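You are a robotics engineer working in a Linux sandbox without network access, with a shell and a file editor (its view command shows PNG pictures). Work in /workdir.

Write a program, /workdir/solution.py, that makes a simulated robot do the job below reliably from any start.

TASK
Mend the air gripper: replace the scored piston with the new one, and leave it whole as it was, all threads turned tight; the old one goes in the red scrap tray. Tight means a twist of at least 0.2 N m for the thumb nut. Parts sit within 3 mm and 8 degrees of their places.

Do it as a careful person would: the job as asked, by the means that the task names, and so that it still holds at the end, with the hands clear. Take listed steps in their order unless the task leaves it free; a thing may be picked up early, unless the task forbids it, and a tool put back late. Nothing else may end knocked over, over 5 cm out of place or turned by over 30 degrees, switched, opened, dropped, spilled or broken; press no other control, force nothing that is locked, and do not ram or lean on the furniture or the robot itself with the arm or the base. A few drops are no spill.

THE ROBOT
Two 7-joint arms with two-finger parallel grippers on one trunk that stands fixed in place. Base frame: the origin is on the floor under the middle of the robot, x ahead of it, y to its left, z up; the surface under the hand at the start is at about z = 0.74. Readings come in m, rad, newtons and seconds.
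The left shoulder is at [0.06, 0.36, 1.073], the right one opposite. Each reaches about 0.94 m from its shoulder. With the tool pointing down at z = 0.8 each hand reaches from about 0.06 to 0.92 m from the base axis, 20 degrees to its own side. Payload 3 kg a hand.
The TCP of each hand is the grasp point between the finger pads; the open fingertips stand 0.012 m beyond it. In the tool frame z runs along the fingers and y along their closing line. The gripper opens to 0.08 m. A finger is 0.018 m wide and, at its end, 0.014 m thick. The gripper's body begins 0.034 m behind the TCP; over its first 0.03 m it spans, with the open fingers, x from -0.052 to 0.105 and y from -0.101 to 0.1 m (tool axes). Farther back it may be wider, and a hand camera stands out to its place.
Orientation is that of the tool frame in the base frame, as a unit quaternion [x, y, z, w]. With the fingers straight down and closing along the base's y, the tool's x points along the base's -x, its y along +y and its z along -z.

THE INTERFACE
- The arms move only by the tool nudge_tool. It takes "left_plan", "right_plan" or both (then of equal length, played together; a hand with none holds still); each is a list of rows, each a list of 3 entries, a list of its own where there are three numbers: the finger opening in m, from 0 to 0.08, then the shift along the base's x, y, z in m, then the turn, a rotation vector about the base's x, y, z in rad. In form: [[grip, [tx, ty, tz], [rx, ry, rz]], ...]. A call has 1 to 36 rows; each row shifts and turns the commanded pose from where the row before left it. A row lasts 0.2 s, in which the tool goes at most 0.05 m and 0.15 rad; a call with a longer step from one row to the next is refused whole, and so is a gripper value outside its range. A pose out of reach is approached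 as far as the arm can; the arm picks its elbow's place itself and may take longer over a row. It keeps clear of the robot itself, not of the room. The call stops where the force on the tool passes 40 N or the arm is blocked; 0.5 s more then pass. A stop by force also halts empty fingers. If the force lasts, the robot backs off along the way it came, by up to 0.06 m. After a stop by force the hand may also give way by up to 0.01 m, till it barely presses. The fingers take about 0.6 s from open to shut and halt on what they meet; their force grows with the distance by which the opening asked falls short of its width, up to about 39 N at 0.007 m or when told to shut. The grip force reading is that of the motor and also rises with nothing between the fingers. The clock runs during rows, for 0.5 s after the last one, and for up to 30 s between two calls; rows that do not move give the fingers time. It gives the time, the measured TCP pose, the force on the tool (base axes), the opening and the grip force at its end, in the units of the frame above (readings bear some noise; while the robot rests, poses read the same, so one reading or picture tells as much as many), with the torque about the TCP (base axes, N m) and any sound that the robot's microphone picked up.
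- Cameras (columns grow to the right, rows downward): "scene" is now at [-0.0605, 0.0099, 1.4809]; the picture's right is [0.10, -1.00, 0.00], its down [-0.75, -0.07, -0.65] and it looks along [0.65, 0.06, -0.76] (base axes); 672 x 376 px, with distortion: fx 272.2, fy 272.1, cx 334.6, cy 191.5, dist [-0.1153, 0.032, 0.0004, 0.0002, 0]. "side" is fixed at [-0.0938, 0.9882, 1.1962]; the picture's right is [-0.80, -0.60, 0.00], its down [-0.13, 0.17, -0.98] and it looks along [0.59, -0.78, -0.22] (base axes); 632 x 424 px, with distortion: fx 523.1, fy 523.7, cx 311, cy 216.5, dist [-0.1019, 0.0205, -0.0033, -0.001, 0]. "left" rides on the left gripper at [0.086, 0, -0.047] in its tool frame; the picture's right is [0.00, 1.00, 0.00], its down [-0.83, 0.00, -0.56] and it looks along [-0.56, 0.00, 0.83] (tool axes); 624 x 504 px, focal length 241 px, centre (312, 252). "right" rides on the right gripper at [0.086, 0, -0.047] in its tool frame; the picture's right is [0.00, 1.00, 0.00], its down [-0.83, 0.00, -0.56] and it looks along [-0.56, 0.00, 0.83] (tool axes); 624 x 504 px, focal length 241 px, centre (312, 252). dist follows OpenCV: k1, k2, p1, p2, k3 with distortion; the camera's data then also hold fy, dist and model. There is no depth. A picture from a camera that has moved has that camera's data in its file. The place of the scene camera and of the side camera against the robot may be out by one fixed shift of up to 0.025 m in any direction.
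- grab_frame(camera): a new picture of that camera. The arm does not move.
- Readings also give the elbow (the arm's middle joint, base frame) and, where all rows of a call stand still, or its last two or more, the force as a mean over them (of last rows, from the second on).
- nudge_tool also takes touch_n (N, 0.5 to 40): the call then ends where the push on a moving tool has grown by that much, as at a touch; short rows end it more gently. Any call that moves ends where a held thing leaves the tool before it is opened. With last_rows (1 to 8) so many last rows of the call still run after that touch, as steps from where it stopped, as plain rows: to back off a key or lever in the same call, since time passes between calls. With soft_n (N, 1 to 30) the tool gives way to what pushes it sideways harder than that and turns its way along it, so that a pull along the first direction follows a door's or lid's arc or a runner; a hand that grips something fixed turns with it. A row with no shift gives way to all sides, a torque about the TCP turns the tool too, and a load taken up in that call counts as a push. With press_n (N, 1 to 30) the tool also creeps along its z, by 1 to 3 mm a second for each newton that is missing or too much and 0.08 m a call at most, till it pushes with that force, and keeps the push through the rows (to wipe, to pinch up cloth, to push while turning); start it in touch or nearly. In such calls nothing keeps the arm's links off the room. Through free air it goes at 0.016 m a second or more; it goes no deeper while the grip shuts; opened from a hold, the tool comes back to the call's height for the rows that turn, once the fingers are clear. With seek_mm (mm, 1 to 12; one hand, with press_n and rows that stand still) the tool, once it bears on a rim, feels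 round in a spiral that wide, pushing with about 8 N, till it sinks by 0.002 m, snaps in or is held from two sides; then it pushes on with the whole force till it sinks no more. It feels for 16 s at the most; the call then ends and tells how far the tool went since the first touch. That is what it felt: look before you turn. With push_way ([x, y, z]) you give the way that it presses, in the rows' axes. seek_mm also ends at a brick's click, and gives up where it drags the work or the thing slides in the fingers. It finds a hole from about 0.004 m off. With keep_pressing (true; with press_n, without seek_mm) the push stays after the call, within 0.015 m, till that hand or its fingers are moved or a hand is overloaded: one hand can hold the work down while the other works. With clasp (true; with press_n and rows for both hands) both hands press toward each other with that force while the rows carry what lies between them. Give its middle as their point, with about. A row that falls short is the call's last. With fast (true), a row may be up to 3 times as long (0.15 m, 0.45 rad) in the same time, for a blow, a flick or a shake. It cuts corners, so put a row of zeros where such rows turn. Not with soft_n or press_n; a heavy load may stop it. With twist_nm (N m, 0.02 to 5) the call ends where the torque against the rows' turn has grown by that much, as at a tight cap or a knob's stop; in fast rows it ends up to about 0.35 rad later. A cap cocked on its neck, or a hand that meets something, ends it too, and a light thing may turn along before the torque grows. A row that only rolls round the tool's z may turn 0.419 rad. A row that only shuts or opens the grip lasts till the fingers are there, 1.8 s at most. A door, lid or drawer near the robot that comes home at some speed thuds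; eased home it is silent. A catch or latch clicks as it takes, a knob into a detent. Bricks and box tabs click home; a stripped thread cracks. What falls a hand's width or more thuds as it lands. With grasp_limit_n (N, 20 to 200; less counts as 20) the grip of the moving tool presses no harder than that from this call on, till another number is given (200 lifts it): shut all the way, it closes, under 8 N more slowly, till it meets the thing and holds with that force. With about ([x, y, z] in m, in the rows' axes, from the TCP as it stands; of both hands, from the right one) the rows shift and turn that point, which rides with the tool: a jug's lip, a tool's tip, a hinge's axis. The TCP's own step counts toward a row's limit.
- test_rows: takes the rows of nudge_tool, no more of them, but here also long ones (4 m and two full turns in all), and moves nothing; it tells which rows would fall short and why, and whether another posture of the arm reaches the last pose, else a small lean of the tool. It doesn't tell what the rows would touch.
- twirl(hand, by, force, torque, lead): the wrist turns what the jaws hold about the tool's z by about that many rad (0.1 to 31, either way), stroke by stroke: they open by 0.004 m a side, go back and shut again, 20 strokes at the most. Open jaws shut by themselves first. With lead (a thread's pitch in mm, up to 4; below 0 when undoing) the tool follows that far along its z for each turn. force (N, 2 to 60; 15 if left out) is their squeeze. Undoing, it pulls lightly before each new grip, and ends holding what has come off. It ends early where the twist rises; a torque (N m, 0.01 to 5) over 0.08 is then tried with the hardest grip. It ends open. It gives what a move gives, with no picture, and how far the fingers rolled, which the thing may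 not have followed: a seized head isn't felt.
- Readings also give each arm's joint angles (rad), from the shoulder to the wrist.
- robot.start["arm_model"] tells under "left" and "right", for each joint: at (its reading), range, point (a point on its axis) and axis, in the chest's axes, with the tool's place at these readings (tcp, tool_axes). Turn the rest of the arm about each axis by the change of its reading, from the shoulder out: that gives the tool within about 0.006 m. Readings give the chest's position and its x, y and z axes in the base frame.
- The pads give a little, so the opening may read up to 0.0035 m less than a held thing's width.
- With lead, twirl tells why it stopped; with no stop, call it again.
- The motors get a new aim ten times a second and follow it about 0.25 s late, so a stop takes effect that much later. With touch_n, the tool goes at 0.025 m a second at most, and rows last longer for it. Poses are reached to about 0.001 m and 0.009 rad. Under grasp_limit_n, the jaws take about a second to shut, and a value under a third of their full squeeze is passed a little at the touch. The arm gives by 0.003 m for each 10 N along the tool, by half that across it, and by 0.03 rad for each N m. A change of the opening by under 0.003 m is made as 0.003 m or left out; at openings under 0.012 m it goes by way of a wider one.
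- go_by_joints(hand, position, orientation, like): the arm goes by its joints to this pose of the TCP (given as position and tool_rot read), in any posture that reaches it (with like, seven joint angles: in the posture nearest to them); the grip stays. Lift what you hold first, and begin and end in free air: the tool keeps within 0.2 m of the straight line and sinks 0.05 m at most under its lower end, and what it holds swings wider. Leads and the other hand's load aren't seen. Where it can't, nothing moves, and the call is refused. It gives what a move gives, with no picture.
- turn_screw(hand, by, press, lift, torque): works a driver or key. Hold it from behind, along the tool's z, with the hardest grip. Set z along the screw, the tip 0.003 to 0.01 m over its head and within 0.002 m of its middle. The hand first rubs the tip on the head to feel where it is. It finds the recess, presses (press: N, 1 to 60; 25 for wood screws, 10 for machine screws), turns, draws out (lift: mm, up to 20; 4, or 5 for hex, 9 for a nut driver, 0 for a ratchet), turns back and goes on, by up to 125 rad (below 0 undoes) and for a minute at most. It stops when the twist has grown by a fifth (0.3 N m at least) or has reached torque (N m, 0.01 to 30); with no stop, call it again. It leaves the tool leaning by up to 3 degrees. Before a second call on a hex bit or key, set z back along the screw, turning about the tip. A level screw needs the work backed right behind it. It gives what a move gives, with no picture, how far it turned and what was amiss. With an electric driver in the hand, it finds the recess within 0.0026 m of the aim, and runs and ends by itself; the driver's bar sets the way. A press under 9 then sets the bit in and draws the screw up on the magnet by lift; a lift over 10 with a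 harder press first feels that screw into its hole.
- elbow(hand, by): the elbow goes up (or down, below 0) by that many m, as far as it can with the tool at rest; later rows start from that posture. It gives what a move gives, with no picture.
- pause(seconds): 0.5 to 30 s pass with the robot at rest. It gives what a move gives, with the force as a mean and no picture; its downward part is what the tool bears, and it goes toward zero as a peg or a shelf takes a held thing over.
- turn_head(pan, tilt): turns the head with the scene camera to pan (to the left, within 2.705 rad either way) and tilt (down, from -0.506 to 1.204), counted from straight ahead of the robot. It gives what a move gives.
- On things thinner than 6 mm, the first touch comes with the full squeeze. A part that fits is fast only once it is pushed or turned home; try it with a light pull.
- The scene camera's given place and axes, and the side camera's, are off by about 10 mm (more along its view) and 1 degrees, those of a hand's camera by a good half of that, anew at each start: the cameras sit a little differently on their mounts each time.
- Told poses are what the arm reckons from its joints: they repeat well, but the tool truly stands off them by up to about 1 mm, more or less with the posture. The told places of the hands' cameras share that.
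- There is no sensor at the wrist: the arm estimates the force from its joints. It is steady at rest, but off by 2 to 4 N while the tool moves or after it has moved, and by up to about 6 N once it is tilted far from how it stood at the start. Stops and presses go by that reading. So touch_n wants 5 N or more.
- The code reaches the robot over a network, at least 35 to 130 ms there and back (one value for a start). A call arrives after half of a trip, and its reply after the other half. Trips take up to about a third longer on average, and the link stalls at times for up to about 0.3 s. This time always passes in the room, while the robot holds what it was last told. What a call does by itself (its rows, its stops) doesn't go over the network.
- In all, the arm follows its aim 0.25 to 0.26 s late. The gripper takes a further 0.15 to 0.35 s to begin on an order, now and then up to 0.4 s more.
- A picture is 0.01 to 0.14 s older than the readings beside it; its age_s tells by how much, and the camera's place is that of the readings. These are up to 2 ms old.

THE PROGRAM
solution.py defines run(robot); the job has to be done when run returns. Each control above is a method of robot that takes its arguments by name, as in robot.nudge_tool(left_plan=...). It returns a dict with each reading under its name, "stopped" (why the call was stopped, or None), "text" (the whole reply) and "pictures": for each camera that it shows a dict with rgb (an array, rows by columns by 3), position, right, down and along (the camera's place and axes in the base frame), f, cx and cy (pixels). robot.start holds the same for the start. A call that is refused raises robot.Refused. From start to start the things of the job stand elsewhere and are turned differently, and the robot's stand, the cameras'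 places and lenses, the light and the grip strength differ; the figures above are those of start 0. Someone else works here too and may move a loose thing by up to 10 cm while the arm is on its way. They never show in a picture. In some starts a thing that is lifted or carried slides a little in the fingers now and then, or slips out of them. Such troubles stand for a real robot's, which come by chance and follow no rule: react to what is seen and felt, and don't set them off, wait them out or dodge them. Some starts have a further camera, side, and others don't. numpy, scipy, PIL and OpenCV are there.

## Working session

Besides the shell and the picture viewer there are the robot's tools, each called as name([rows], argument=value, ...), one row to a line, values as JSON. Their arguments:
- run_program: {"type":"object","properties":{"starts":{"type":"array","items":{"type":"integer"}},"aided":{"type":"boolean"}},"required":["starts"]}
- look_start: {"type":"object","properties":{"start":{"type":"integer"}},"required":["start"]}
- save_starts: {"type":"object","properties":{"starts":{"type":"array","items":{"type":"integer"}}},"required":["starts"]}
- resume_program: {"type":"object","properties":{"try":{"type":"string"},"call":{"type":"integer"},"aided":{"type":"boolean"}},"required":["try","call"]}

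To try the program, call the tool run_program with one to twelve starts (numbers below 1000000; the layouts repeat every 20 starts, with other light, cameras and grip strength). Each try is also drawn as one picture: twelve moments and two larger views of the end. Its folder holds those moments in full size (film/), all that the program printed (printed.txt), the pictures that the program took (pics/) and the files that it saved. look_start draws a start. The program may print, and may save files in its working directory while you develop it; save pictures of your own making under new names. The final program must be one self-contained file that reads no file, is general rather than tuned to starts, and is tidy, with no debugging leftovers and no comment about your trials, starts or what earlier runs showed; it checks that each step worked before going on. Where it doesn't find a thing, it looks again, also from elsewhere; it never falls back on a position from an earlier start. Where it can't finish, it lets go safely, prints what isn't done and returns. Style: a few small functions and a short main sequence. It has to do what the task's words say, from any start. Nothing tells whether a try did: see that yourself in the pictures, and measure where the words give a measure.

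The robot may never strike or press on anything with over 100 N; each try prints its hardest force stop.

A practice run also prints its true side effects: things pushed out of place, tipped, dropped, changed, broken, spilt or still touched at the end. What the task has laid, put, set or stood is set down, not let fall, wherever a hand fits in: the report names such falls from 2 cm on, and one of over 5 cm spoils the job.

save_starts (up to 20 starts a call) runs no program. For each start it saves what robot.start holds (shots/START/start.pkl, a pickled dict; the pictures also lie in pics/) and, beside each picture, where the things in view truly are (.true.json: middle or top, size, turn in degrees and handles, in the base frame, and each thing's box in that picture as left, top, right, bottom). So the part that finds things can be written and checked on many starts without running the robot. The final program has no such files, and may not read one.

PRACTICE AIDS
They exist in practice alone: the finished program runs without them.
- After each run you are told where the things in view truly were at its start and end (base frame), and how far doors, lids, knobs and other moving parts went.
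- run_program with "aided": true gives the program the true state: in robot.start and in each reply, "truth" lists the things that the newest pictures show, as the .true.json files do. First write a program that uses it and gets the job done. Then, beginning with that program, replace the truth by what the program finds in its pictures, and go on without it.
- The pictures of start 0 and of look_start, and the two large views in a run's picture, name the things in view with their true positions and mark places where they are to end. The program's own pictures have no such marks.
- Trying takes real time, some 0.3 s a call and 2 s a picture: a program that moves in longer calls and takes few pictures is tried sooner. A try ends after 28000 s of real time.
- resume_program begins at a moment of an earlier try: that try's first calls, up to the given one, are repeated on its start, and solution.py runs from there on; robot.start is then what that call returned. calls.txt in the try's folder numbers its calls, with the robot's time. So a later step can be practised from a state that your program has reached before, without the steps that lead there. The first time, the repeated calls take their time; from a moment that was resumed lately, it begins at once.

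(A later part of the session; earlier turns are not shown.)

```bash
cd /workdir; cat src/f_bench.py
```

```text
# ---------------------------------------------------------------- the bench and what stands on it

NOWHERE = pose((0, 0, -1))
CELL = 0.0025
GRID = np.dstack(np.meshgrid(np.arange(0.1, 1.1, CELL), np.arange(-0.7, 0.75, CELL)))
SURVEY = Hand(0.45, 0.15, 1.12, 0, 15), Hand(0.62, 0.22, 1.1, lean=20), Hand(0.5, -0.1, 1.1, lean=10)
FOUND, SURE = 0.42, 0.55  # how well a model has to match, as the best of many guesses and as the only one


def cells(points):
    return ((points[..., :2] - GRID[0, 0]) / CELL).round().clip(0, np.subtract(GRID.shape[1::-1], 1)).astype(np.int32)


def widened(plan, margin):
    return cv2.dilate(plan, cv2.getStructuringElement(cv2.MORPH_ELLIPSE, (2 * round(margin / CELL) + 1,) * 2))


def depth(region):
    return cv2.distanceTransform(np.uint8(region), cv2.DIST_L2, 5) * CELL


def rise(terrain, points):
    """How far the points have to go up to clear the terrain."""
    column, row = cells(points).T
    return (terrain[row, column] - points[:, 2]).max()


def tilt(place):
    return np.arccos(place[2, 2].clip(-1, 1)) / DEG


def best_first(fits):
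    return sorted(fits, key=lambda result: -result[0])


class Part:
    """A thing whose pose is kept against its base, which is the room (None), another part or an arm.

    The seat is its place on the body, grip and width tell where the fingers take it (all in mm), turns is its
    symmetry about z, and falls are the turns in degrees by which it can come to lie.
    """

    def __init__(self, name, shape, seat=(0, 0, 0), grip=(0, 0, 0), width=0, turns=2, falls=(), heading=0):
        self.name, self.shape, self.turns, self.width = name, shape, turns, width * MM
        self.seat, self.grip = pose(np.multiply(seat, MM), (0, 0, heading * DEG)), np.multiply(grip, MM)
        self.rests = [pose(turn=np.multiply(fall, DEG)) for fall in ((0, 0, 0), *falls)]
        self.colours, self.height = shape.colours, shape.size.min() / 3  # what to search for, and how high up
        self.base, self.offset = None, NOWHERE

    @property
    def pose(self):
        return self.base.pose @ self.offset if self.base else self.offset

    def set(self, place, base=None):
        self.base, self.offset = base, inv(base.pose) @ place if base else place

    def aligned(self, place, other):
        """The same place, turned as near to the other as the symmetry allows."""
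        between, step = inv(place) @ other, 2 * np.pi / self.turns
        angle = np.arctan2(between[1, 0] - between[0, 1], between[0, 0] + between[1, 1])
        return place @ pose(turn=(0, 0, round(angle / step) * step))

    def apart(self, place, other):
        return np.linalg.norm(apply(self.aligned(place, other) - other, self.shape.bulk), axis=1).mean()

    def settled(self, place):
        """A nearly upright pose made upright, and stood on the table if it is that low."""
        if tilt(place) > 4:
            return place
        (x, y, z), heading = place[:3, 3], np.arctan2(place[1, 0], place[0, 0])
        return self.aligned(pose((x, y, z if z > TABLE + 0.002 else TABLE), (0, 0, heading)), pose())


class Bench:
    """Knows where the parts and the bare table are, moves the hands over them, and finds what is missing."""

    def __init__(self, robot, parts):
        self.arms, self.parts = [Arm(robot, "left"), Arm(robot, "right")], parts
        self.bare = np.zeros(GRID.shape[:2], bool)

    def carried_by(self, base):
        return [part for part in self.parts if part.base is base]

    def things(self, *without):
        return [(part.shape, part.pose) for part in self.parts
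                if part not in without and part.base not in without and part.pose[2, 3] > 0]

    def known(self):
        """The height map of the parts at rest."""
        heights = np.full(self.bare.shape, TABLE, np.float32)
        held = [part for arm in self.arms for part in self.carried_by(arm)]
        pieces = [apply(place, piece) for shape, place in self.things(*held) for piece in shape.pieces]
        for corners in sorted(pieces, key=lambda corners: corners[:, 2].max()):
            cv2.fillConvexPoly(heights, cv2.convexHull(cells(corners)), corners[:, 2].max())
        return heights

    def terrain(self):
        """The same with a heap wherever the bare table was never seen, and a ramp for the leaflet behind the work."""
        known, (x, y) = self.known(), GRID.transpose(2, 0, 1)
        self.bare |= known > TABLE + MM
        unseen = depth(~self.bare)
        behind = (unseen > 0.07) & (x > 0.5) & (np.abs(y) < 0.35)
        front = (x[behind][::20] - 0.07 + 0.3 * np.abs(y[behind][::20] - y[:, :1])).min(1, keepdims=True, initial=1)
        return np.maximum(known, TABLE + np.minimum(1.55 * np.maximum(unseen - 0.005, x - front), 0.3))

    def bulk(self, arm, *gaps):
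        """Points throughout the hand and its load, in the tool's frame."""
        own = [apply(place, shape.bulk) for gap in gaps for shape, place in fingers(pose((0, 0, 0.003)), gap)]
        load = [apply(part.offset, part.shape.bulk) for part in self.carried_by(arm)]
        return np.vstack([HOUSING.bulk + (0, 0, 0.003), *own, *load])

    def reaches(self, arm, hand):
        """Tell whether the arm gets to the pose. The other arm goes out of its way first."""
        if not arm.spans(hand):
            return False
        for other in self.arms:
            if other is not arm and not np.allclose(other.hand[:2], other.rest[:2]):
                self.travel(other, other.rest)
        return arm.reaches(hand)

    def travel(self, arm, goal):
        """Go up, over everything and down to the goal, or as near as is clear. A load is carried low and slowly."""
        loaded = bool(self.carried_by(arm))
        margin, step = (0.01, 0.025) if loaded else (0.02, 0.04)
        terrain, bulk = widened(self.terrain(), 0.01) + margin, self.bulk(arm, arm.gap, goal.grip)
        path = [arm.hand] + arm.hand.steps_to(goal, step)
        floor = np.array([hand.z + rise(terrain, apply(hand.pose, bulk)) for hand in path])
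        lowest = [TABLE if loaded else max(hand.z, TABLE + 0.12) for hand in path]
        floor[1:-1] = np.max([floor[:-2], floor[1:-1], floor[2:], lowest[1:-1]], axis=0)
        floor[0], floor[-1] = max(floor[0], arm.hand.z), max(floor[-1], goal.z)
        heights = np.minimum(np.maximum.accumulate(floor), np.maximum.accumulate(floor[::-1])[::-1])
        path = [hand.but(z=z) for hand, z in zip(path, heights)]
        if arm.move(path[0], step=0.008, touch_n=20) or arm.move(*path[1:]) if loaded else arm.move(*path):
            raise Trouble(f"the {arm.side} hand was stopped on its way, or has lost its load")

    def look(self, arm):
        view = arm.look()
        table = cv2.morphologyEx(smooth(view.mask("table"), 2), cv2.MORPH_OPEN, np.ones((9, 9)))
        self.bare |= sample(table, view.project(np.insert(GRID, 2, TABLE, axis=2))) > 0.6
        return view

    def look_from(self, hand):
        for arm in self.arms:
            if self.reaches(arm, hand):
                self.travel(arm, hand)
                return [self.look(arm)]
        return []

    def survey(self, shift=(0, 0)):
        return [view for hand in SURVEY for view in self.look_from(hand.but(x=hand.x + shift[0], y=hand.y + shift[1]))]

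    def standing_out(self, part, views):
        """A plan of how much each place stands out in the part's colours, as a patch of about its size."""
        others, radius = self.things(part), part.shape.size.mean() / 3
        alike = [thing for thing in others if set(part.colours) & set(thing[0].colours)]
        surface, hits, sights = np.dstack([GRID, self.known() + part.height]), 0, 0.2
        for view in views:
            pixels, hit = view.project(surface), view.mask(*part.colours) * (1 - view.covered(alike + view.things))
            strange = sample(np.maximum(view.mask("table"), view.covered(others)), pixels) < 0.5
            small = depth(depth(strange) < 3 * radius) > 4.5 * radius if radius < 0.03 else 1
            hits += small * sample(hit, pixels)
            sights += small * sample(np.maximum(hit, 1 - view.covered(others + view.things)), pixels)
        in_reach = (np.linalg.norm(np.abs(GRID) - SHOULDER, axis=2) < REACH) & (GRID[..., 0] > 0.2)
        return (smooth(hits / sights, radius / CELL) - smooth(hits / sights, 3 * radius / CELL)) * in_reach

    def peak(self, plan):
        return np.dstack([GRID, self.known()]).reshape(-1, 3)[plan.argmax()]

    def fit_at_rest(self, views, part, guess, spread=(4, 4, 1, 0.3, 0.3, 5), blurs=FINE):
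        items = [(part.shape, guess)] + [(rider.shape, guess @ rider.offset) for rider in self.carried_by(part)]
        motion, match = fit(views, items, self.things(part), pose(apply(guess, part.shape.middle)), spread, blurs)
        return match, motion @ guess

    def fit_anyhow(self, views, part, spot, guesses):
        """Fit the part near the spot in each way that it can stand, lie or lean."""
        x, y, z = self.peak(self.standing_out(part, views) + 9 * (np.linalg.norm(GRID - spot[:2], axis=2) < 0.05))
        for rest, heading in box(part.rests, range(0, 360, 30)):
            if heading * part.turns < 360 or 45 < tilt(rest) < 135:
                turned = pose(turn=(0, 0, heading * DEG)) @ rest
                middle, lowest = apply(turned, part.shape.middle), apply(turned, part.shape.bulk)[:, 2].min()
                guesses += (pose((x - middle[0], y - middle[1], z - lowest)) @ turned,)
        rough = best_first(self.fit_at_rest(views, part, guess, (12, 12, 2, 4, 4, 10), (8, 5, 5, 3))
                           for guess in guesses)
        match, place = best_first(self.fit_at_rest(views, part, guess, (4, 4, 2, 4, 4, 4), blurs)
                                  for _, guess in rough[:5] for blurs in (FINE, FINE[2:]))[0]
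        return match, self.fit_at_rest(views, part, part.settled(place), blurs=FINE[2:])[1]

    def examine(self, part, spot, *expected):
        """Look at a spot from two sides, and tell whether the part is there."""
        above = Hand(*spot).but(up=0.07 + part.shape.size.max() / 3)
        sides = (view for yaw in (0, WORK_YAW, -45, -135, 45) for view in self.look_from(above.but(yaw=yaw)))
        views = list(itertools.islice(sides, 2))
        match, place = self.fit_at_rest(views, part, *expected) if expected else (0, None)
        if views and (match < SURE or part.apart(place, *expected) > 0.004):
            match, place = self.fit_anyhow(views, part, spot, expected)
        part.set(part.settled(place) if match > FOUND else NOWHERE)
        return match > FOUND

    def find(self, part, views=None):
        """Search the whole bench, from other places each time."""
        for shift in ((0, 0), (-0.08, 0.1), (0.05, -0.1)):
            plan, views = self.standing_out(part, views or self.survey(shift)), None
            for _ in range(3):
                spot = self.peak(plan) + (0, 0, part.height)
                if self.examine(part, spot):
                    return
                plan[np.linalg.norm(GRID - spot[:2], axis=2) < 0.05] = -1
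        raise Trouble(f"the {part.name} cannot be found")

    def locate(self, part):
        """See where the part is now: where it was left, or else anywhere."""
        if part.pose is NOWHERE or not self.examine(part, apply(part.pose, part.shape.middle), part.pose):
            self.find(part)
```

```bash
cd /workdir; cat src/g_handle.py src/h_main.py
```

```text
# ---------------------------------------------------------------- handling

OPEN = 0.02                # by how much the fingers open wider than a part
SWING, LEAD = 48, 1.25 * MM * 96 / 360    # a stroke on a nut runs from -SWING to SWING, and moves it by LEAD
LOOSE = pose((0, 0, 0.008))               # a nut on the tip of its stud, from its seat


class Fitter(Bench):
    """Takes parts and puts them where they belong."""

    def __init__(self, robot, kit):
        super().__init__(robot, kit.parts)
        self.body, self.nuts = kit.body, kit.nuts
        self.studs, self.tight = {nut: [] for nut in kit.nuts}, set()

    def hand_for(self, part, place, held):
        """The pose of the hand that has the part at the place, given how it sits in the fingers."""
        usual = self.body.pose @ Hand(0, 0, 0).pose @ held
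        hand = Hand.at(part.aligned(place, usual) @ inv(held), part.width + OPEN)
        return Hand(*(hand[:3] + (place - hand.pose @ held)[:3, 3]), *hand[3:])

    def grasps(self, part, goal):
        """The grasps that have room, each with a cost that is least where the part can go straight to its goal."""
        place, opening = part.pose, min(part.width + OPEN, 0.08)
        lying, point = 25 < tilt(place) < 155, apply(place, part.grip)
        first = np.arctan2(*place[1::-1, 2 if lying else 1]) / DEG
        highest = max(point[2], apply(place, part.shape.middle)[2]) + 0.008
        terrain, bulk = self.terrain(), self.bulk(self.arms[0], opening)
        for turn, lean in box(range(0, 360, 180 if lying or part.turns < 3 else 15), (0, 12, -12, 25, -25, 38, 50)):
            hand = Hand(*point, wrapped(first + turn), lean, opening)
            hand = hand.but(up=max(0, rise(terrain, apply(hand.pose, bulk))))
            if hand.z < highest:
                end = self.hand_for(part, goal, inv(hand.pose) @ place)
                twist = abs(end.yaw - WORK_YAW) + abs(hand.yaw - WORK_YAW) / 2
                yield abs(end.lean) + twist / 10 + (hand.z - point[2]) / MM, hand

    def close_on(self, arm, part):
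        hand = arm.hand
        arm.move(hand.but(grip=0))
        if not arm.holds():
            raise Trouble(f"the fingers closed without the {part.name}")
        # The fingers centre the part between them, but along them it stays where it was.
        missed = (inv(arm.pose) @ hand.pose)[:3, 3] * (1, 0, 1)
        part.base, part.offset = arm, pose(missed) @ inv(hand.pose) @ part.pose

    def pick(self, part, goal):
        arms = sorted(self.arms, key=lambda arm: not arm.spans(Hand(*goal[:3, 3])))
        choices = ((arm, hand) for _, hand in sorted(self.grasps(part, goal)) for arm in arms)
        arm, hand = next((choice for choice in choices if self.reaches(*choice)), (None, None))
        if not arm:
            raise Trouble(f"there is no room to grasp the {part.name}")
        self.travel(arm, hand)
        arm.move(hand, step=0.01, touch_n=10)
        if arm.pose[2, 3] > hand.z + 0.003:
            raise Trouble(f"the hand met something on its way to the {part.name}")
        if part in self.nuts and self.on_stud(part):
            self.unscrew(arm, part)
        else:
            self.close_on(arm, part)
        return arm

    def has_slid(self, arm, part):
        """Look at the part in the fingers. If it has slid or swung there, allow for that."""
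        def tried(swing, spread):
            guess = arm.pose @ pose(turn=(0, swing * DEG, 0)) @ part.offset
            motion, match = fit([view], [(part.shape, guess)], self.things(part), arm.pose, spread)
            return match + 0.6 * view.filled(part.shape, motion @ guess), motion @ guess

        view = self.look(arm)
        if not arm.holds():
            raise Trouble(f"the {part.name} has slipped out")
        match, place = best_first(tried(swing, (3, 0.3, 4, 0, 5, 0)) for swing in range(-40, 41, 10))[0]
        slid = match > tried(0, (0.4, 0.3, 0.4, 0, 0.5, 0))[0] + 0.07 and part.apart(place, part.pose) > 0.002
        if slid:
            part.set(place, arm)
        return slid

    def carry(self, arm, part, aim):
        """Carry the part to over the hand's pose that aim() gives, aiming anew after a slide. Gives that pose."""
        for _ in range(3):
            hand = aim()
            if not hand:
                break
            self.travel(arm, hand.but(grip=0))
            if not self.has_slid(arm, part):
                return hand
        return None

    def lower(self, arm, part, hand, within):
        """Go down gently till it touches, and tell whether that was within so much of the hand's height."""
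        arm.move(hand.but(up=-within, grip=0), step=0.0016, touch_n=6)
        if not arm.holds():
            raise Trouble(f"the {part.name} has slipped out")
        return arm.pose[2, 3] < hand.z + within

    def insert(self, arm, part, hand):
        """Lower the part into its seat, feeling for the way where it catches. Tell whether it is down."""
        for _ in range(2):
            if self.lower(arm, part, hand, 0.003):
                return True
            arm.seek()
            hand = hand.but(x=arm.hand.x, y=arm.hand.y)
        return self.lower(arm, part, hand, 0.006)

    def release(self, arm, part):
        part.set(part.settled(part.pose))
        arm.move(arm.hand.but(grip=min(arm.gap + OPEN, 0.08)))

    def put(self, arm, part, base, goal):
        """Put the part in its place, if it sits in the fingers so that it can. Tell whether it is in."""
        def aim():
            hand = self.hand_for(part, goal @ LOOSE if part in self.nuts else goal, part.offset)
            return abs(hand.lean) < (9 if base is self.body else 20) and self.reaches(arm, hand) and hand

        hand = (base is not self.body or arm is self.arms[0]) and self.carry(arm, part, aim)
        if hand and base is not self.body:
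            return self.lower(arm, part, hand, 0.01)
        return hand and self.insert(arm, part, hand) and (part not in self.nuts or self.screw_on(arm, part))

    def free_spot(self, arm, part, goal):
        """The pose of the hand that stands the part on the bare table near its goal, as upright as it can."""
        upright, bulk = self.hand_for(part, goal, part.offset), self.bulk(arm, min(arm.gap + OPEN, 0.08))
        for lean in np.linspace(np.clip(upright.lean, -40, 50), 0, 20):
            hand = Hand(0, 0, 0, np.clip(upright.yaw, -135 if arm.sign > 0 else -90, 0), lean, 0)
            points = apply(hand.pose, bulk)
            if points[:, 2].argmin() >= len(bulk) - len(part.shape.bulk):
                break
        height, terrain = TABLE - points[:, 2].min(), widened(self.terrain(), 0.02 if lean == upright.lean else 0.05)
        spots = GRID[::4, ::4].reshape(-1, 2)
        spots = spots[spots[:, 0] < self.body.pose[0, 3]]
        for x, y in spots[np.argsort(np.linalg.norm(spots + (hand.pose @ part.offset - goal)[:2, 3], axis=1))]:
            hand = hand.but(x=x, y=y, z=height)
            if rise(terrain, points + hand[:3]) < MM and self.reaches(arm, hand):
                return hand
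        raise Trouble(f"there is no room to put the {part.name} down")

    def set_down(self, arm, part, goal):
        hand = self.carry(arm, part, lambda: self.free_spot(arm, part, goal))
        if not hand or not self.lower(arm, part, hand, 0.01):
            raise Trouble(f"the {part.name} could not be set down as planned")

    def let_go(self):
        """Set down whatever is still held, and take the open hands up."""
        for arm in self.arms:
            for part in self.carried_by(arm):
                if arm.holds():
                    arm.move(arm.hand.but(up=-0.15), step=0.002, touch_n=6)
                self.release(arm, part)
            if arm.hand.grip == 0:
                arm.move(arm.hand.but(grip=0.04))

    def arrived(self, part, base):
        if base is None:
            return tilt(part.pose) < 8 and part.pose[2, 3] < TABLE + 0.005
        if base is self.body:
            loose = part in self.nuts and part not in self.tight
            return part.apart(part.pose, base.pose @ part.seat) < 0.0025 and not loose
        return (np.abs(apply(inv(base.pose) @ part.pose, part.shape.middle)) < base.shape.size / (2, 2, 0.9)).all()

    def bring(self, part, base=None):
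        """Get a part into its seat on the body, into the tray or, with no base, onto the table."""
        for _ in range(8):
            try:
                goal = self.body.pose @ part.seat
                if base not in (None, self.body):
                    self.locate(base)
                    goal = base.pose @ pose((0, 0, 0.004))
                self.locate(part)
                if self.arrived(part, base):
                    return
                arm = self.pick(part, goal)
                if not (base and self.put(arm, part, base, goal)):
                    self.set_down(arm, part, goal)
                self.release(arm, part)
            except Trouble as trouble:
                print(f"Trying again: {trouble}.")
                self.let_go()
        raise Trouble(f"the {part.name} is not in its place")

    # ------------------------------------------------------------ the thumb nuts

    def on_stud(self, nut):
        x, y, z = (inv(self.body.pose @ nut.seat) @ nut.pose)[:3, 3]
        return np.hypot(x, y) < 0.005 and z > -0.005

    def regrip(self, arm, nut, way):
        """Take the nut at the start of a stroke. The way is 1 to undo it and -1 to do it up."""
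        yaw = Hand.at(self.body.pose @ Hand(0, 0, 0).pose, 0).yaw - way * SWING
        start = Hand(*apply(nut.pose, nut.grip), yaw, grip=nut.width + 0.01)
        nut.set(nut.pose)
        opened = arm.hand.but(grip=start.grip)
        arm.move(opened, start.but(yaw=opened.yaw), start, start.but(grip=0), turn=24)
        if not arm.holds():
            raise Trouble(f"the fingers closed without the {nut.name}")
        nut.set(pose((*arm.pose[:2, 3], nut.pose[2, 3])), arm)

    def comes_off(self, arm):
        height = arm.hand.z
        arm.move(arm.hand.but(up=0.005))
        return arm.pose[2, 3] > height + 0.0033

    def unscrew(self, arm, nut):
        """Turn the nut till a light pull takes it off. The fingers centre on it, which shows where its stud is."""
        self.tight.discard(nut)
        loose = (self.body.pose @ nut.seat @ LOOSE)[2, 3]
        for _ in range(45):
            self.regrip(arm, nut, 1)
            height, gripped = nut.pose[2, 3], arm.pose[:2, 3]
            arm.move(arm.hand.but(yaw=arm.hand.yaw + 2 * SWING), turn=24)
            self.studs[nut] += [gripped, arm.pose[:2, 3]]
            if self.comes_off(arm):
                return
            nut.set(pose((*np.mean(self.studs[nut][-8:], axis=0), min(height + LEAD, loose))))
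        raise Trouble(f"the {nut.name} does not come off")

    def screw_on(self, arm, nut):
        """Start the nut on its thread and turn it tight. Tell whether the thread has caught."""
        pressed, seat = arm.hand.but(up=-MM, lean=0), self.body.pose @ nut.seat
        arm.move(pressed)
        arm.move(pressed.but(yaw=pressed.yaw + SWING), pressed.but(yaw=pressed.yaw - SWING), turn=24)
        if self.comes_off(arm):
            return False
        for count in range(45):
            nut.set(seat @ pose((0, 0, max(LOOSE[2, 3] - LEAD * (count + 1), 0))))
            self.regrip(arm, nut, -1)
            stiff = arm.move(arm.hand.but(yaw=arm.hand.yaw - 2 * SWING, up=-LEAD), turn=24, twist_nm=0.4)
            if stiff and self.tighten(arm, nut):
                self.tight.add(nut)
                nut.set(seat)
                return True
        raise Trouble(f"the {nut.name} does not get tight")

    def tighten(self, arm, nut):
        """Turn on in small steps, and tell whether the nut stands up to a lasting twist."""
        self.regrip(arm, nut, -1)
        twists = []
        for _ in range(8):
            arm.move(arm.hand.but(yaw=arm.hand.yaw - 3))
            twists.append(arm.twist)
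        return np.mean(twists[4:]) > 0.3

    def true_up(self):
        """Correct the body's pose by where the fingers have felt its studs."""
        felt = [np.median(self.studs[nut], axis=0) for nut in self.nuts]
        x, y = felt[0] - felt[1]
        self.body.set(pose((*np.mean(felt, axis=0), TABLE), (0, 0, np.arctan2(-x, y))))


# ---------------------------------------------------------------- the job

class Kit:
    """The parts of the job, as they stand at first."""

    def __init__(self):
        self.body, self.tray = Part("air gripper", BODY), Part("scrap tray", TRAY)
        self.body.colours, self.body.height = GUIDE.colours, 0.07
        self.old, self.new = (Part(name, Shape(colours, *PISTON), (0, 0, 24), (0, 0, 45), 13.2, 360,
                                   [(107, 0, 0), (85, 0, 0), (65, 0, 0)])
                              for name, colours in (("scored piston", "tan black"), ("new piston", "steel green")))
        self.guide = Part("guide plate", GUIDE, (0, 0, 56), (0, 0, 15.5), 54)
        self.wedge = Part("wedge", WEDGE, (0, 0, 71.2), (0, 0, 18.3), 24, 2, [(0, 90, 0), (119, 0, 0), (180, 0, 0)])
        self.jaws = [Part("jaw", Shape("black tan", *JAW), (0, y, 68), (0, -6, 52), 23.8, 1,
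                          [(0, 90, 0), (0, -90, 0), (92, 0, 0), (-113, 0, 0)], heading)
                     for y, heading in ((30.5, 0), (-30.5, 180))]
        self.cover = Part("cover plate", COVER, (0, 0, 90), (0, 66, 13.3), 53.6)
        self.nuts = [Part("thumb nut", NUT, (0, y, 98), (0, 0, 19.5), 24.5, 360, [(90, 0, 0), (180, 0, 0)])
                     for y in (70, -70)]
        self.parts = [self.body, self.tray, self.new, self.old, self.guide, self.wedge, *self.jaws, self.cover,
                      *self.nuts]
        for part in self.parts[3:]:
            part.base, part.offset = self.body, part.seat


def take_apart(fitter, kit):
    for nut in kit.nuts:
        fitter.bring(nut)
    fitter.true_up()
    for part in (kit.cover, *kit.jaws):
        fitter.bring(part)
    kit.wedge.base, kit.wedge.offset = kit.guide, pose((0, 0, 0.0125))  # the guide plate lifts the wedge off the rod
    fitter.bring(kit.guide)


def build_up(fitter, kit):
    for part in (kit.new, kit.guide):
        fitter.bring(part, kit.body)
    kit.wedge.base, kit.wedge.offset = kit.body, kit.wedge.seat
    for part in (kit.wedge, *kit.jaws[::-1], kit.cover, *kit.nuts[::-1]):
        fitter.bring(part, kit.body)


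def run(robot):
    kit = Kit()
    fitter = Fitter(robot, kit)
    try:
        views = fitter.survey()
        for part in (kit.body, kit.tray, kit.new):
            fitter.find(part, views)
        take_apart(fitter, kit)
        fitter.bring(kit.old, kit.tray)
        build_up(fitter, kit)
    except Trouble as trouble:
        print(f"The air gripper is not mended: {trouble}.")
        fitter.let_go()
    for arm in fitter.arms:
        fitter.travel(arm, arm.rest)
```

```bash
cd /workdir; cat harness.py; cat rp.py; ls runs/017_start31 | head -20
```

```text
# ================= development harness
import builtins, pickle, time, traceback, functools
def log(*a):
    with open("log.txt", "a") as f: builtins.print(*a, file=f)
def print(*a):
    log("PRINT", *a); builtins.print(*a)
fv = lambda v, n=1: '[' + ' '.join(f'{x:.{n}f}' for x in v) + ']'
DEV = dict(truth=[], n=0, calls=0, time=0, fitter=None, depth=0)
TN = {'thumb nut': ('thumb nut', .021), 'cover plate': ('cover plate', .008), 'guide plate': ('guide plate', .034), 'jaw': ('gripper jaw', .078),
      'new piston': ('new piston', .06), 'scored piston': ('scored piston', .06), 'wedge': ('brass wedge', .017), 'scrap tray': ('red scrap tray', .035), 'air gripper': ('cover plate', .188)}
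def err(part, place=None):
    place = part.pose if place is None else place
    name, h = TN[part.name]; c = apply(place, (0, 0, h / 2))
    L = [t for t in DEV['truth'] if t['name'] == name]
    s = f"{part.name} at {fv(c*1000,0)} h{np.degrees(np.arctan2(place[1,0],place[0,0])):.0f} t{tilt(place):.0f}"
    if not L: return s
    t = min(L, key=lambda t: np.linalg.norm(t['centre'] - c))
    return s + f" ERR {fv((c - t['centre'])*1000)} true y{t['yaw']} t{t['tilt']}"
class Spy:
    def __init__(s, robot): s.r = robot; s.start = robot.start; s.Refused = robot.Refused
    def __getattr__(s, k):
        def call(**kw):
            if k == 'nudge_tool' and 'inject' in DEV: DEV['inject'](s.r, kw)
            rep = getattr(s.r, k)(**kw); DEV['calls'] += 1
            if rep.get('truth'): DEV['truth'] = rep['truth']
            DEV['time'] = rep.get('time', DEV['time']); DEV['last'] = rep
            if k == 'test_rows' and 'every row' not in rep['text']: log('   test_rows:', rep['text'][:200].replace('\n', ' '))
            return rep
        return call
def wrap(cls, name, after=None, before=None):
    f = getattr(cls, name)
    @functools.wraps(f)
    def g(*a, **k):
        try: before and before(*a, **k)
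        except Exception as e: log('HOOK', name, repr(e))
        r = f(*a, **k)
        try: after and after(r, *a, **k)
        except Exception as e: log('HOOK', name, repr(e))
        return r
    setattr(cls, name, g)
def moved(r, arm, *hands, **k):
    l = DEV['last']; h = hands[-1]
    heard = [x for x in l['text'].split('\n') if x.startswith('heard')]
    log(f"    . c{DEV['calls']} t={DEV['time']} {arm.side[0]} p={fv(arm.pose[:3,3]*1000)} e={fv((arm.pose[:3,3]-h[:3])*1000)} y{h.yaw:.0f} l{h.lean:.0f} F={fv(l[arm.side+'_contact_force'],0)} Mz={arm.twist:.2f} gap={arm.gap*1000:.1f} {heard or ''}", ('STOP ' + str(l['stopped'])[:70]) if r else '')
def looked(v, arm):
    DEV['n'] += 1; f = DEV['fitter']
    pickle.dump(dict(rgb=v.rgb, f=v.focal, cx=v.centre[0], cy=v.centre[1], camera=v.camera, tool=arm.pose, gap=arm.gap, truth=DEV['truth'], poses=[p.pose for p in f.parts], call=DEV['calls']), open(f"{DEV['n']:03d}.pkl", 'wb'))
    log(f"   pic {DEV['n']} c{DEV['calls']}")
wrap(Arm, 'move', moved); wrap(Arm, 'look', looked)
wrap(Fitter, '__init__', lambda r, s, *a: DEV.update(fitter=s))
wrap(Bench, 'fit_at_rest', lambda r, s, views, part, guess, *a, **k: a or log(f"  fit {r[0]:.2f} moved {part.apart(r[1], guess)*1000:.1f} {err(part, r[1])}"))
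wrap(Bench, 'examine', lambda r, s, part, *a: log(f"  examined -> {r} {err(part)}"), lambda s, part, spot, *a: log(f"  examine {part.name} {fv(spot*1000,0)}"))
wrap(Bench, 'find', None, lambda s, part, *a: log(f" find {part.name}"))
wrap(Bench, 'fit_anyhow', lambda r, s, views, part, *a: log(f"  anyhow {r[0]:.2f} {err(part, r[1])}"))
wrap(Fitter, 'bring', None, lambda s, part, base=None: log(f"BRING {part.name} -> {base and base.name} t={DEV['time']} c{DEV['calls']} wall={time.time()-DEV['t0']:.0f}"))
wrap(Fitter, 'has_slid', lambda r, s, arm, part: log(f"  hold {'SLID' if r else 'ok'} {DEV['fits'][-1]:.2f} vs {max(DEV['fits'][-10:-1]):.2f} by {part.apart(part.pose, arm.pose @ DEV['off'])*1000:.1f} {err(part)}"), lambda s, arm, part: DEV.update(off=part.offset))
wrap(Arm, 'seek', lambda r, arm: log(f"  SEEK to {fv(arm.pose[:3,3]*1000)} {str(DEV['last']['stopped'])[:110]}"))
DEV['fits'] = []
_fit = fit
def fit(*a, **k):
    r = _fit(*a, **k); DEV['fits'].append(r[1] + (0.6 * a[0][0].filled(a[1][0][0], r[0] @ a[1][0][1]) if a[4][3] == 0 else 0)); return r
wrap(Fitter, 'lower', lambda r, s, arm, part, hand, w: log(f"  lowered {'ok' if r else 'BLOCKED'} short {(arm.pose[2,3]-hand.z)*1000:.1f}"))
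wrap(Fitter, 'tighten', lambda r, *a: log(f"  tighten {r}"))
wrap(Fitter, 'true_up', lambda r, s: log(f"TRUE_UP {fv(s.body.pose[:3,3]*1000)} {turn_of(s.body.pose)[2]/DEG:.2f} n={[len(v)//2 for v in s.studs.values()]}"), lambda s: log(f"before {fv(s.body.pose[:3,3]*1000)} {turn_of(s.body.pose)[2]/DEG:.2f}"))
_run = run
def run(robot):
    DEV['t0'] = time.time()
    try: _run(Spy(robot))
    except Exception as e: log(traceback.format_exc()); print("CRASH", repr(e))
    log('END', DEV['time'], 'calls', DEV['calls'], 'wall', round(time.time() - DEV['t0']), 'cpu', round(time.process_time()))
from prog import *
import pickle,glob,sys,time
np.set_printoptions(precision=2,suppress=True,linewidth=200)
class R:
    def __init__(s,n): s.start=pickle.load(open(f'/workdir/shots/{n%20}/start.pkl','rb'))
def pic(run,n): return pickle.load(open(f'/workdir/runs/{run}/{n:03d}.pkl','rb'))
def count(run): return len(glob.glob(f'/workdir/runs/{run}/[0-9]*.pkl'))
def view(p): return View(p,p['camera'],[(PALM,p['tool']),*fingers(p['tool'],p['gap'])])
def mend(r): return Fitter(r,Kit())
def setp(f,p,old=False):
    P=list(p['poses'])
    if old: P[2],P[3]=P[3],P[2]
    for q,T in zip(f.parts,P): q.set(T)
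def replay(f,run,upto):
    for n in range(1,upto+1):
        p=pic(run,n); v=view(p); f.arms[0].look=lambda:v; f.look(f.arms[0]); setp(f,p,run[:3]=='014'); f.terrain()
def overlay(v,items,s=1):
    im=cv2.resize((255*(v.rgb[:,:,::-1]/255.)**0.7).astype(np.uint8),None,fx=s,fy=s,interpolation=cv2.INTER_CUBIC)
    for sh,T in items:
        p,n,rim=v.outline(sh,T,items)
        for q,r in zip(v.project(p),rim): cv2.circle(im,tuple(np.round(((q+0.5)*s-0.5)*16).astype(int)),12,(0,0,255) if r else (255,0,255),-1,cv2.LINE_AA,4)
    return im[::-1,::-1].copy()
def tile(ims,c,f='/workdir/v/a.png'):
    H=max(i.shape[0] for i in ims);W=max(i.shape[1] for i in ims)
    ims=[np.pad(i,((0,H-i.shape[0]),(0,W-i.shape[1]),(0,0))) for i in ims]; ims+=[ims[0]*0]*(-len(ims)%c)
    cv2.imwrite(f,np.vstack([np.hstack(ims[k:k+c]) for k in range(0,len(ims),c)]))
TN = {'thumb nut': ('thumb nut', .021), 'cover plate': ('cover plate', .008), 'guide plate': ('guide plate', .034), 'jaw': ('gripper jaw', .078),
      'new piston': ('new piston', .06), 'scored piston': ('scored piston', .06), 'wedge': ('brass wedge', .017), 'scrap tray': ('red scrap tray', .035), 'air gripper': ('cover plate', .188)}
def err(p,part,place):
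    name,h=TN[part.name]; c=apply(place,(0,0,h/2)); L=[t for t in p['truth'] if t['name']==name]
    if not L: return np.full(3,np.nan),np.nan
    t=min(L,key=lambda t:np.linalg.norm(t['centre']-c)); return (c-t['centre'])*1000,t['tilt']
001.pkl
002.pkl
003.pkl
004.pkl
005.pkl
006.pkl
007.pkl
008.pkl
009.pkl
010.pkl
011.pkl
012.pkl
013.pkl
014.pkl
015.pkl
016.pkl
017.pkl
018.pkl
019.pkl
020.pkl
```

```bash
cd /workdir; for s in 21 22 24; do echo == $s; grep -n -i 'force\|STOP' runs/017_start$s/log.txt | head -20 | cut -c1-260; done
```

```text
== 21
120:    . c125 t=243.8 l p=[620.1 320.1 758.3] e=[0.1 0.1 9.2] y-90 l0 F=[1 -0 1] Mz=0.05 gap=25.0  STOP stopped in row 11 (left hand): the force on the tool changed by as muc
213:    . c220 t=416.1 l p=[519.9 -40.5 759.4] e=[-0.1 -0.5 9.6] y-90 l0 F=[0 0 0] Mz=0.09 gap=25.0  STOP stopped in row 11 (left hand): the force on the tool changed by as muc
240:    . c247 t=455.9 l p=[440.1 169.8 752.9] e=[0.1 -0.2 10.0] y-90 l0 F=[2 -0 5] Mz=0.16 gap=53.7  STOP stopped in row 10 (left hand): the force on the tool changed by as muc
265:    . c274 t=494.0 l p=[540.2 240.4 792.6] e=[0.2 0.4 10.3] y-90 l-0 F=[-0 -0 0] Mz=0.02 gap=24.0  STOP stopped in row 10 (left hand): the force on the tool changed by as muc
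290:    . c301 t=532.6 l p=[470.1 -19.9 791.6] e=[0.1 0.1 9.5] y-90 l-0 F=[-0 2 -0] Mz=0.09 gap=24.0  STOP stopped in row 11 (left hand): the force on the tool changed by as muc
315:    . c328 t=572.9 l p=[460.3 299.8 754.7] e=[0.3 -0.2 9.3] y-90 l-0 F=[0 -0 -4] Mz=0.00 gap=54.0  STOP stopped in row 11 (left hand): the force on the tool changed by as muc
350:    . c366 t=639.7 r p=[610.2 -240.2 789.7] e=[0.7 0.2 9.2] y-90 l-0 F=[-0 0 1] Mz=0.11 gap=13.2  STOP stopped in row 12 (right hand): the force on the tool changed by as mu
383:    . c402 t=696.2 l p=[620.1 101.2 808.7] e=[-0.1 0.1 2.7] y-90 l-0 F=[1 1 1] Mz=0.13 gap=13.2  STOP stopped in row 30 (left hand): the force on the tool changed by as muc
408:    . c430 t=742.1 l p=[620.6 101.5 811.4] e=[0.4 0.1 3.0] y-90 l-0 F=[1 -1 -2] Mz=0.06 gap=54.0  STOP stopped in row 8 (left hand): the force on the tool changed by as much
441:    . c465 t=792.6 l p=[620.9 76.0 859.9] e=[0.6 -0.1 2.9] y-90 l-0 F=[2 1 2] Mz=0.11 gap=24.0  STOP stopped in row 23 (left hand): the force on the tool changed by as muc
466:    . c492 t=832.5 l p=[620.6 125.8 859.7] e=[0.4 0.3 2.7] y-90 l-0 F=[-0 0 2] Mz=0.06 gap=24.0  STOP stopped in row 23 (left hand): the force on the tool changed by as muc
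499:    . c529 t=881.9 l p=[439.9 180.5 767.6] e=[-0.1 0.5 11.8] y-90 l50 F=[2 -2 1] Mz=-0.01 gap=13.5  STOP stopped in row 9 (left hand): the force on the tool changed by as much
522:    . c553 t=924.9 l p=[520.9 249.6 754.2] e=[0.9 -0.4 9.2] y-90 l-13 F=[1 1 2] Mz=0.20 gap=53.7  STOP stopped in row 11 (left hand): the force on the tool changed by as muc
566:    . c600 t=1003.2 l p=[620.2 31.0 864.6] e=[-0.1 -0.3 2.5] y-90 l-0 F=[0 1 2] Mz=0.07 gap=25.0  STOP stopped in row 12 (left hand): the force on the tool changed by as muc
614:    . c647 t=1117.1 l p=[621.5 32.6 857.9] e=[1.2 1.6 0.1] y-138 l0 F=[2 -1 2] Mz=-0.06 gap=24.5  STOP stopped in row 5 (left hand): the torque grew by the amount asked; the
626:    . c658 t=1132.9 l p=[619.8 31.3 857.7] e=[-0.5 0.3 0.2] y-138 l0 F=[-2 0 2] Mz=0.14 gap=24.5  STOP stopped in row 3 (left hand): the torque grew by the amount asked; the
642:    . c673 t=1158.6 l p=[620.1 30.7 857.1] e=[-0.2 -0.3 -0.1] y-138 l0 F=[0 0 3] Mz=0.27 gap=24.5  STOP stopped in row 3 (left hand): the torque grew by the amount asked; the
660:    . c690 t=1189.1 l p=[620.3 30.3 857.2] e=[-0.0 -0.7 0.0] y-138 l0 F=[4 -6 3] Mz=0.17 gap=25.0  STOP stopped in row 3 (left hand): the torque grew by the amount asked; the
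694:    . c726 t=1236.1 l p=[620.0 170.7 864.5] e=[-0.1 -0.4 2.8] y-90 l-0 F=[2 1 2] Mz=0.17 gap=25.0  STOP stopped in row 12 (left hand): the force on the tool changed by as muc
744:    . c775 t=1355.2 l p=[620.0 170.8 857.5] e=[-0.1 -0.2 0.0] y-138 l0 F=[0 -2 2] Mz=0.18 gap=24.8  STOP stopped in row 3 (left hand): the torque grew by the amount asked; the
== 22
120:    . c125 t=240.6 l p=[670.6 309.7 759.4] e=[0.6 -0.3 9.9] y-91 l0 F=[-2 1 2] Mz=-0.12 gap=24.8  STOP stopped in row 10 (left hand): the force on the tool changed by as muc
213:    . c220 t=409.3 l p=[569.5 -0.6 759.3] e=[-0.5 -0.6 10.2] y-90 l0 F=[-1 0 2] Mz=0.12 gap=24.8  STOP stopped in row 10 (left hand): the force on the tool changed by as muc
240:    . c247 t=448.0 l p=[540.6 360.5 753.9] e=[0.6 0.5 11.0] y-90 l0 F=[-1 2 2] Mz=0.14 gap=53.7  STOP stopped in row 10 (left hand): the force on the tool changed by as muc
265:    . c274 t=484.9 l p=[620.1 299.3 792.7] e=[0.1 -0.7 10.7] y-90 l-0 F=[-1 1 -1] Mz=-0.03 gap=23.8  STOP stopped in row 10 (left hand): the force on the tool changed by as muc
290:    . c301 t=522.2 l p=[520.1 69.7 792.5] e=[0.1 -0.3 10.3] y-90 l-0 F=[-0 1 -2] Mz=-0.08 gap=23.8  STOP stopped in row 11 (left hand): the force on the tool changed by as muc
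315:    . c328 t=561.2 l p=[440.8 189.8 755.9] e=[0.8 -0.2 10.3] y-90 l-0 F=[-1 0 -5] Mz=-0.11 gap=54.1  STOP stopped in row 11 (left hand): the force on the tool changed by as muc
349:    . c365 t=619.5 l p=[540.3 -189.3 785.4] e=[0.3 0.7 10.3] y-90 l-0 F=[-1 1 1] Mz=0.16 gap=13.3  STOP stopped in row 11 (left hand): the force on the tool changed by as muc
376:    . c395 t=673.6 r p=[659.7 -190.8 789.7] e=[-0.0 0.0 10.0] y-90 l-0 F=[1 -1 2] Mz=-0.12 gap=13.3  STOP stopped in row 11 (right hand): the force on the tool changed by as mu
409:    . c431 t=729.2 l p=[670.9 151.2 809.1] e=[0.4 0.2 3.3] y-90 l-0 F=[-2 0 1] Mz=0.29 gap=13.3  STOP stopped in row 30 (left hand): the force on the tool changed by as muc
434:    . c459 t=774.3 l p=[670.9 151.5 811.4] e=[0.4 -0.1 3.2] y-90 l-0 F=[-1 1 -5] Mz=0.07 gap=54.1  STOP stopped in row 8 (left hand): the force on the tool changed by as much
467:    . c494 t=823.6 l p=[670.5 126.3 860.2] e=[-0.0 -0.1 3.2] y-90 l-0 F=[-0 -1 -0] Mz=0.13 gap=23.8  STOP stopped in row 23 (left hand): the force on the tool changed by as muc
492:    . c521 t=861.9 l p=[670.5 174.5 860.1] e=[0.0 -0.3 3.0] y-90 l-0 F=[-1 1 1] Mz=-0.10 gap=23.8  STOP stopped in row 23 (left hand): the force on the tool changed by as muc
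517:    . c549 t=906.9 l p=[670.8 216.5 843.3] e=[0.4 -0.5 3.1] y-90 l-0 F=[-2 -1 1] Mz=0.12 gap=53.7  STOP stopped in row 10 (left hand): the force on the tool changed by as muc
592:    . c625 t=1059.5 l p=[670.2 79.2 857.2] e=[-0.4 -1.7 -0.3] y-138 l0 F=[-3 1 6] Mz=0.28 gap=25.2  STOP stopped in row 5 (left hand): the torque grew by the amount asked; the
593:    . c626 t=1062.6 l p=[670.9 80.9 857.6] e=[0.7 1.7 -0.0] y-42 l0 F=[1 -0 2] Mz=-0.23 gap=24.8  STOP None
626:    . c661 t=1105.3 l p=[670.6 220.7 865.3] e=[0.2 -0.2 2.7] y-90 l-0 F=[-1 -1 2] Mz=0.02 gap=24.8  STOP stopped in row 12 (left hand): the force on the tool changed by as muc
676:    . c710 t=1223.0 l p=[669.9 220.4 856.6] e=[-0.5 -0.5 -0.9] y-138 l0 F=[-1 -1 1] Mz=-0.20 gap=24.5  STOP stopped in row 5 (left hand): the torque grew by the amount asked; the
696:    . c729 t=1258.8 l p=[671.0 220.1 857.1] e=[0.6 -0.8 -0.1] y-138 l0 F=[-1 2 0] Mz=-0.11 gap=24.5  STOP stopped in row 4 (left hand): the force on the tool passed its limit a
== 24
120:    . c125 t=235.8 l p=[670.0 319.9 759.1] e=[-0.0 -0.1 9.3] y-89 l0 F=[-1 -1 2] Mz=0.22 gap=24.9  STOP stopped in row 11 (left hand): the force on the tool changed by as muc
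213:    . c220 t=400.6 l p=[570.5 10.2 757.8] e=[0.5 0.2 8.7] y-90 l-0 F=[-1 -4 1] Mz=0.07 gap=24.9  STOP stopped in row 11 (left hand): the force on the tool changed by as muc
240:    . c247 t=437.8 l p=[550.1 290.3 753.2] e=[0.1 0.3 10.0] y-90 l-0 F=[-3 -3 1] Mz=0.07 gap=53.8  STOP stopped in row 10 (left hand): the force on the tool changed by as muc
265:    . c274 t=474.0 l p=[620.4 300.6 791.8] e=[0.4 0.6 9.7] y-90 l-0 F=[-2 -1 -3] Mz=0.22 gap=23.9  STOP stopped in row 11 (left hand): the force on the tool changed by as muc
290:    . c301 t=509.1 l p=[519.9 100.4 792.0] e=[-0.1 0.4 10.0] y-90 l-0 F=[-1 -0 -4] Mz=0.20 gap=23.9  STOP stopped in row 10 (left hand): the force on the tool changed by as muc
315:    . c328 t=547.0 l p=[440.7 170.5 754.4] e=[0.7 0.5 8.4] y-90 l-0 F=[-1 1 -5] Mz=0.03 gap=54.0  STOP stopped in row 11 (left hand): the force on the tool changed by as muc
349:    . c365 t=602.3 l p=[539.7 -190.4 784.5] e=[-0.3 -0.4 9.5] y-90 l-0 F=[-2 0 1] Mz=0.06 gap=13.1  STOP stopped in row 12 (left hand): the force on the tool changed by as muc
376:    . c395 t=657.3 r p=[659.8 -190.9 788.9] e=[-0.2 0.4 9.8] y-90 l-0 F=[-0 1 2] Mz=0.01 gap=13.1  STOP stopped in row 10 (right hand): the force on the tool changed by as mu
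411:    . c431 t=720.6 l p=[670.3 151.2 808.7] e=[-0.2 0.4 2.9] y-90 l-0 F=[-2 -1 1] Mz=0.04 gap=13.1  STOP stopped in row 30 (left hand): the force on the tool changed by as muc
436:    . c459 t=764.4 l p=[670.6 150.7 811.6] e=[0.1 -0.4 3.1] y-90 l-0 F=[1 -2 -5] Mz=0.06 gap=54.0  STOP stopped in row 8 (left hand): the force on the tool changed by as much
469:    . c494 t=812.2 l p=[670.8 126.4 860.2] e=[0.3 0.2 3.0] y-90 l-0 F=[0 -2 -0] Mz=0.00 gap=23.9  STOP stopped in row 23 (left hand): the force on the tool changed by as muc
494:    . c521 t=850.0 l p=[670.8 176.0 859.6] e=[0.4 0.2 2.8] y-90 l-0 F=[-1 -3 1] Mz=0.06 gap=23.9  STOP stopped in row 23 (left hand): the force on the tool changed by as muc
519:    . c549 t=892.8 l p=[670.2 217.1 843.8] e=[-0.2 0.4 3.5] y-90 l-0 F=[-0 -0 -1] Mz=0.19 gap=53.8  STOP stopped in row 9 (left hand): the force on the tool changed by as much
544:    . c576 t=927.7 l p=[670.9 81.3 865.1] e=[0.4 -0.0 2.7] y-90 l-0 F=[-0 0 0] Mz=0.14 gap=24.9  STOP stopped in row 12 (left hand): the force on the tool changed by as muc
596:    . c627 t=1048.2 l p=[671.4 80.1 857.1] e=[0.8 -0.7 -0.1] y-138 l0 F=[1 -4 1] Mz=0.03 gap=24.5  STOP stopped in row 4 (left hand): the torque grew by the amount asked; the
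610:    . c640 t=1067.6 l p=[670.6 80.1 857.3] e=[0.0 -0.7 0.1] y-138 l0 F=[-2 -2 -2] Mz=-0.02 gap=24.5  STOP stopped in row 5 (left hand): the force on the tool passed its limit a
630:    . c659 t=1101.7 l p=[671.6 80.4 857.7] e=[1.0 -0.4 0.5] y-138 l0 F=[1 -4 -3] Mz=0.05 gap=25.1  STOP stopped in row 3 (left hand): the torque grew by the amount asked; the
664:    . c695 t=1145.1 l p=[670.4 220.4 870.3] e=[-0.0 -0.3 8.2] y-90 l-0 F=[-2 -4 3] Mz=0.03 gap=24.9  STOP stopped in row 8 (left hand): the force on the tool changed by as much
666:  SEEK to [670.6 221.1 864.6] stopped in row 2 (left hand): it sank and bears again, or is held from two sides; the commanded pose is now th
719:    . c748 t=1271.2 l p=[671.0 221.1 856.8] e=[0.6 0.4 -0.4] y-138 l0 F=[0 -3 1] Mz=0.13 gap=24.5  STOP stopped in row 4 (left hand): the torque grew by the amount asked; the
```

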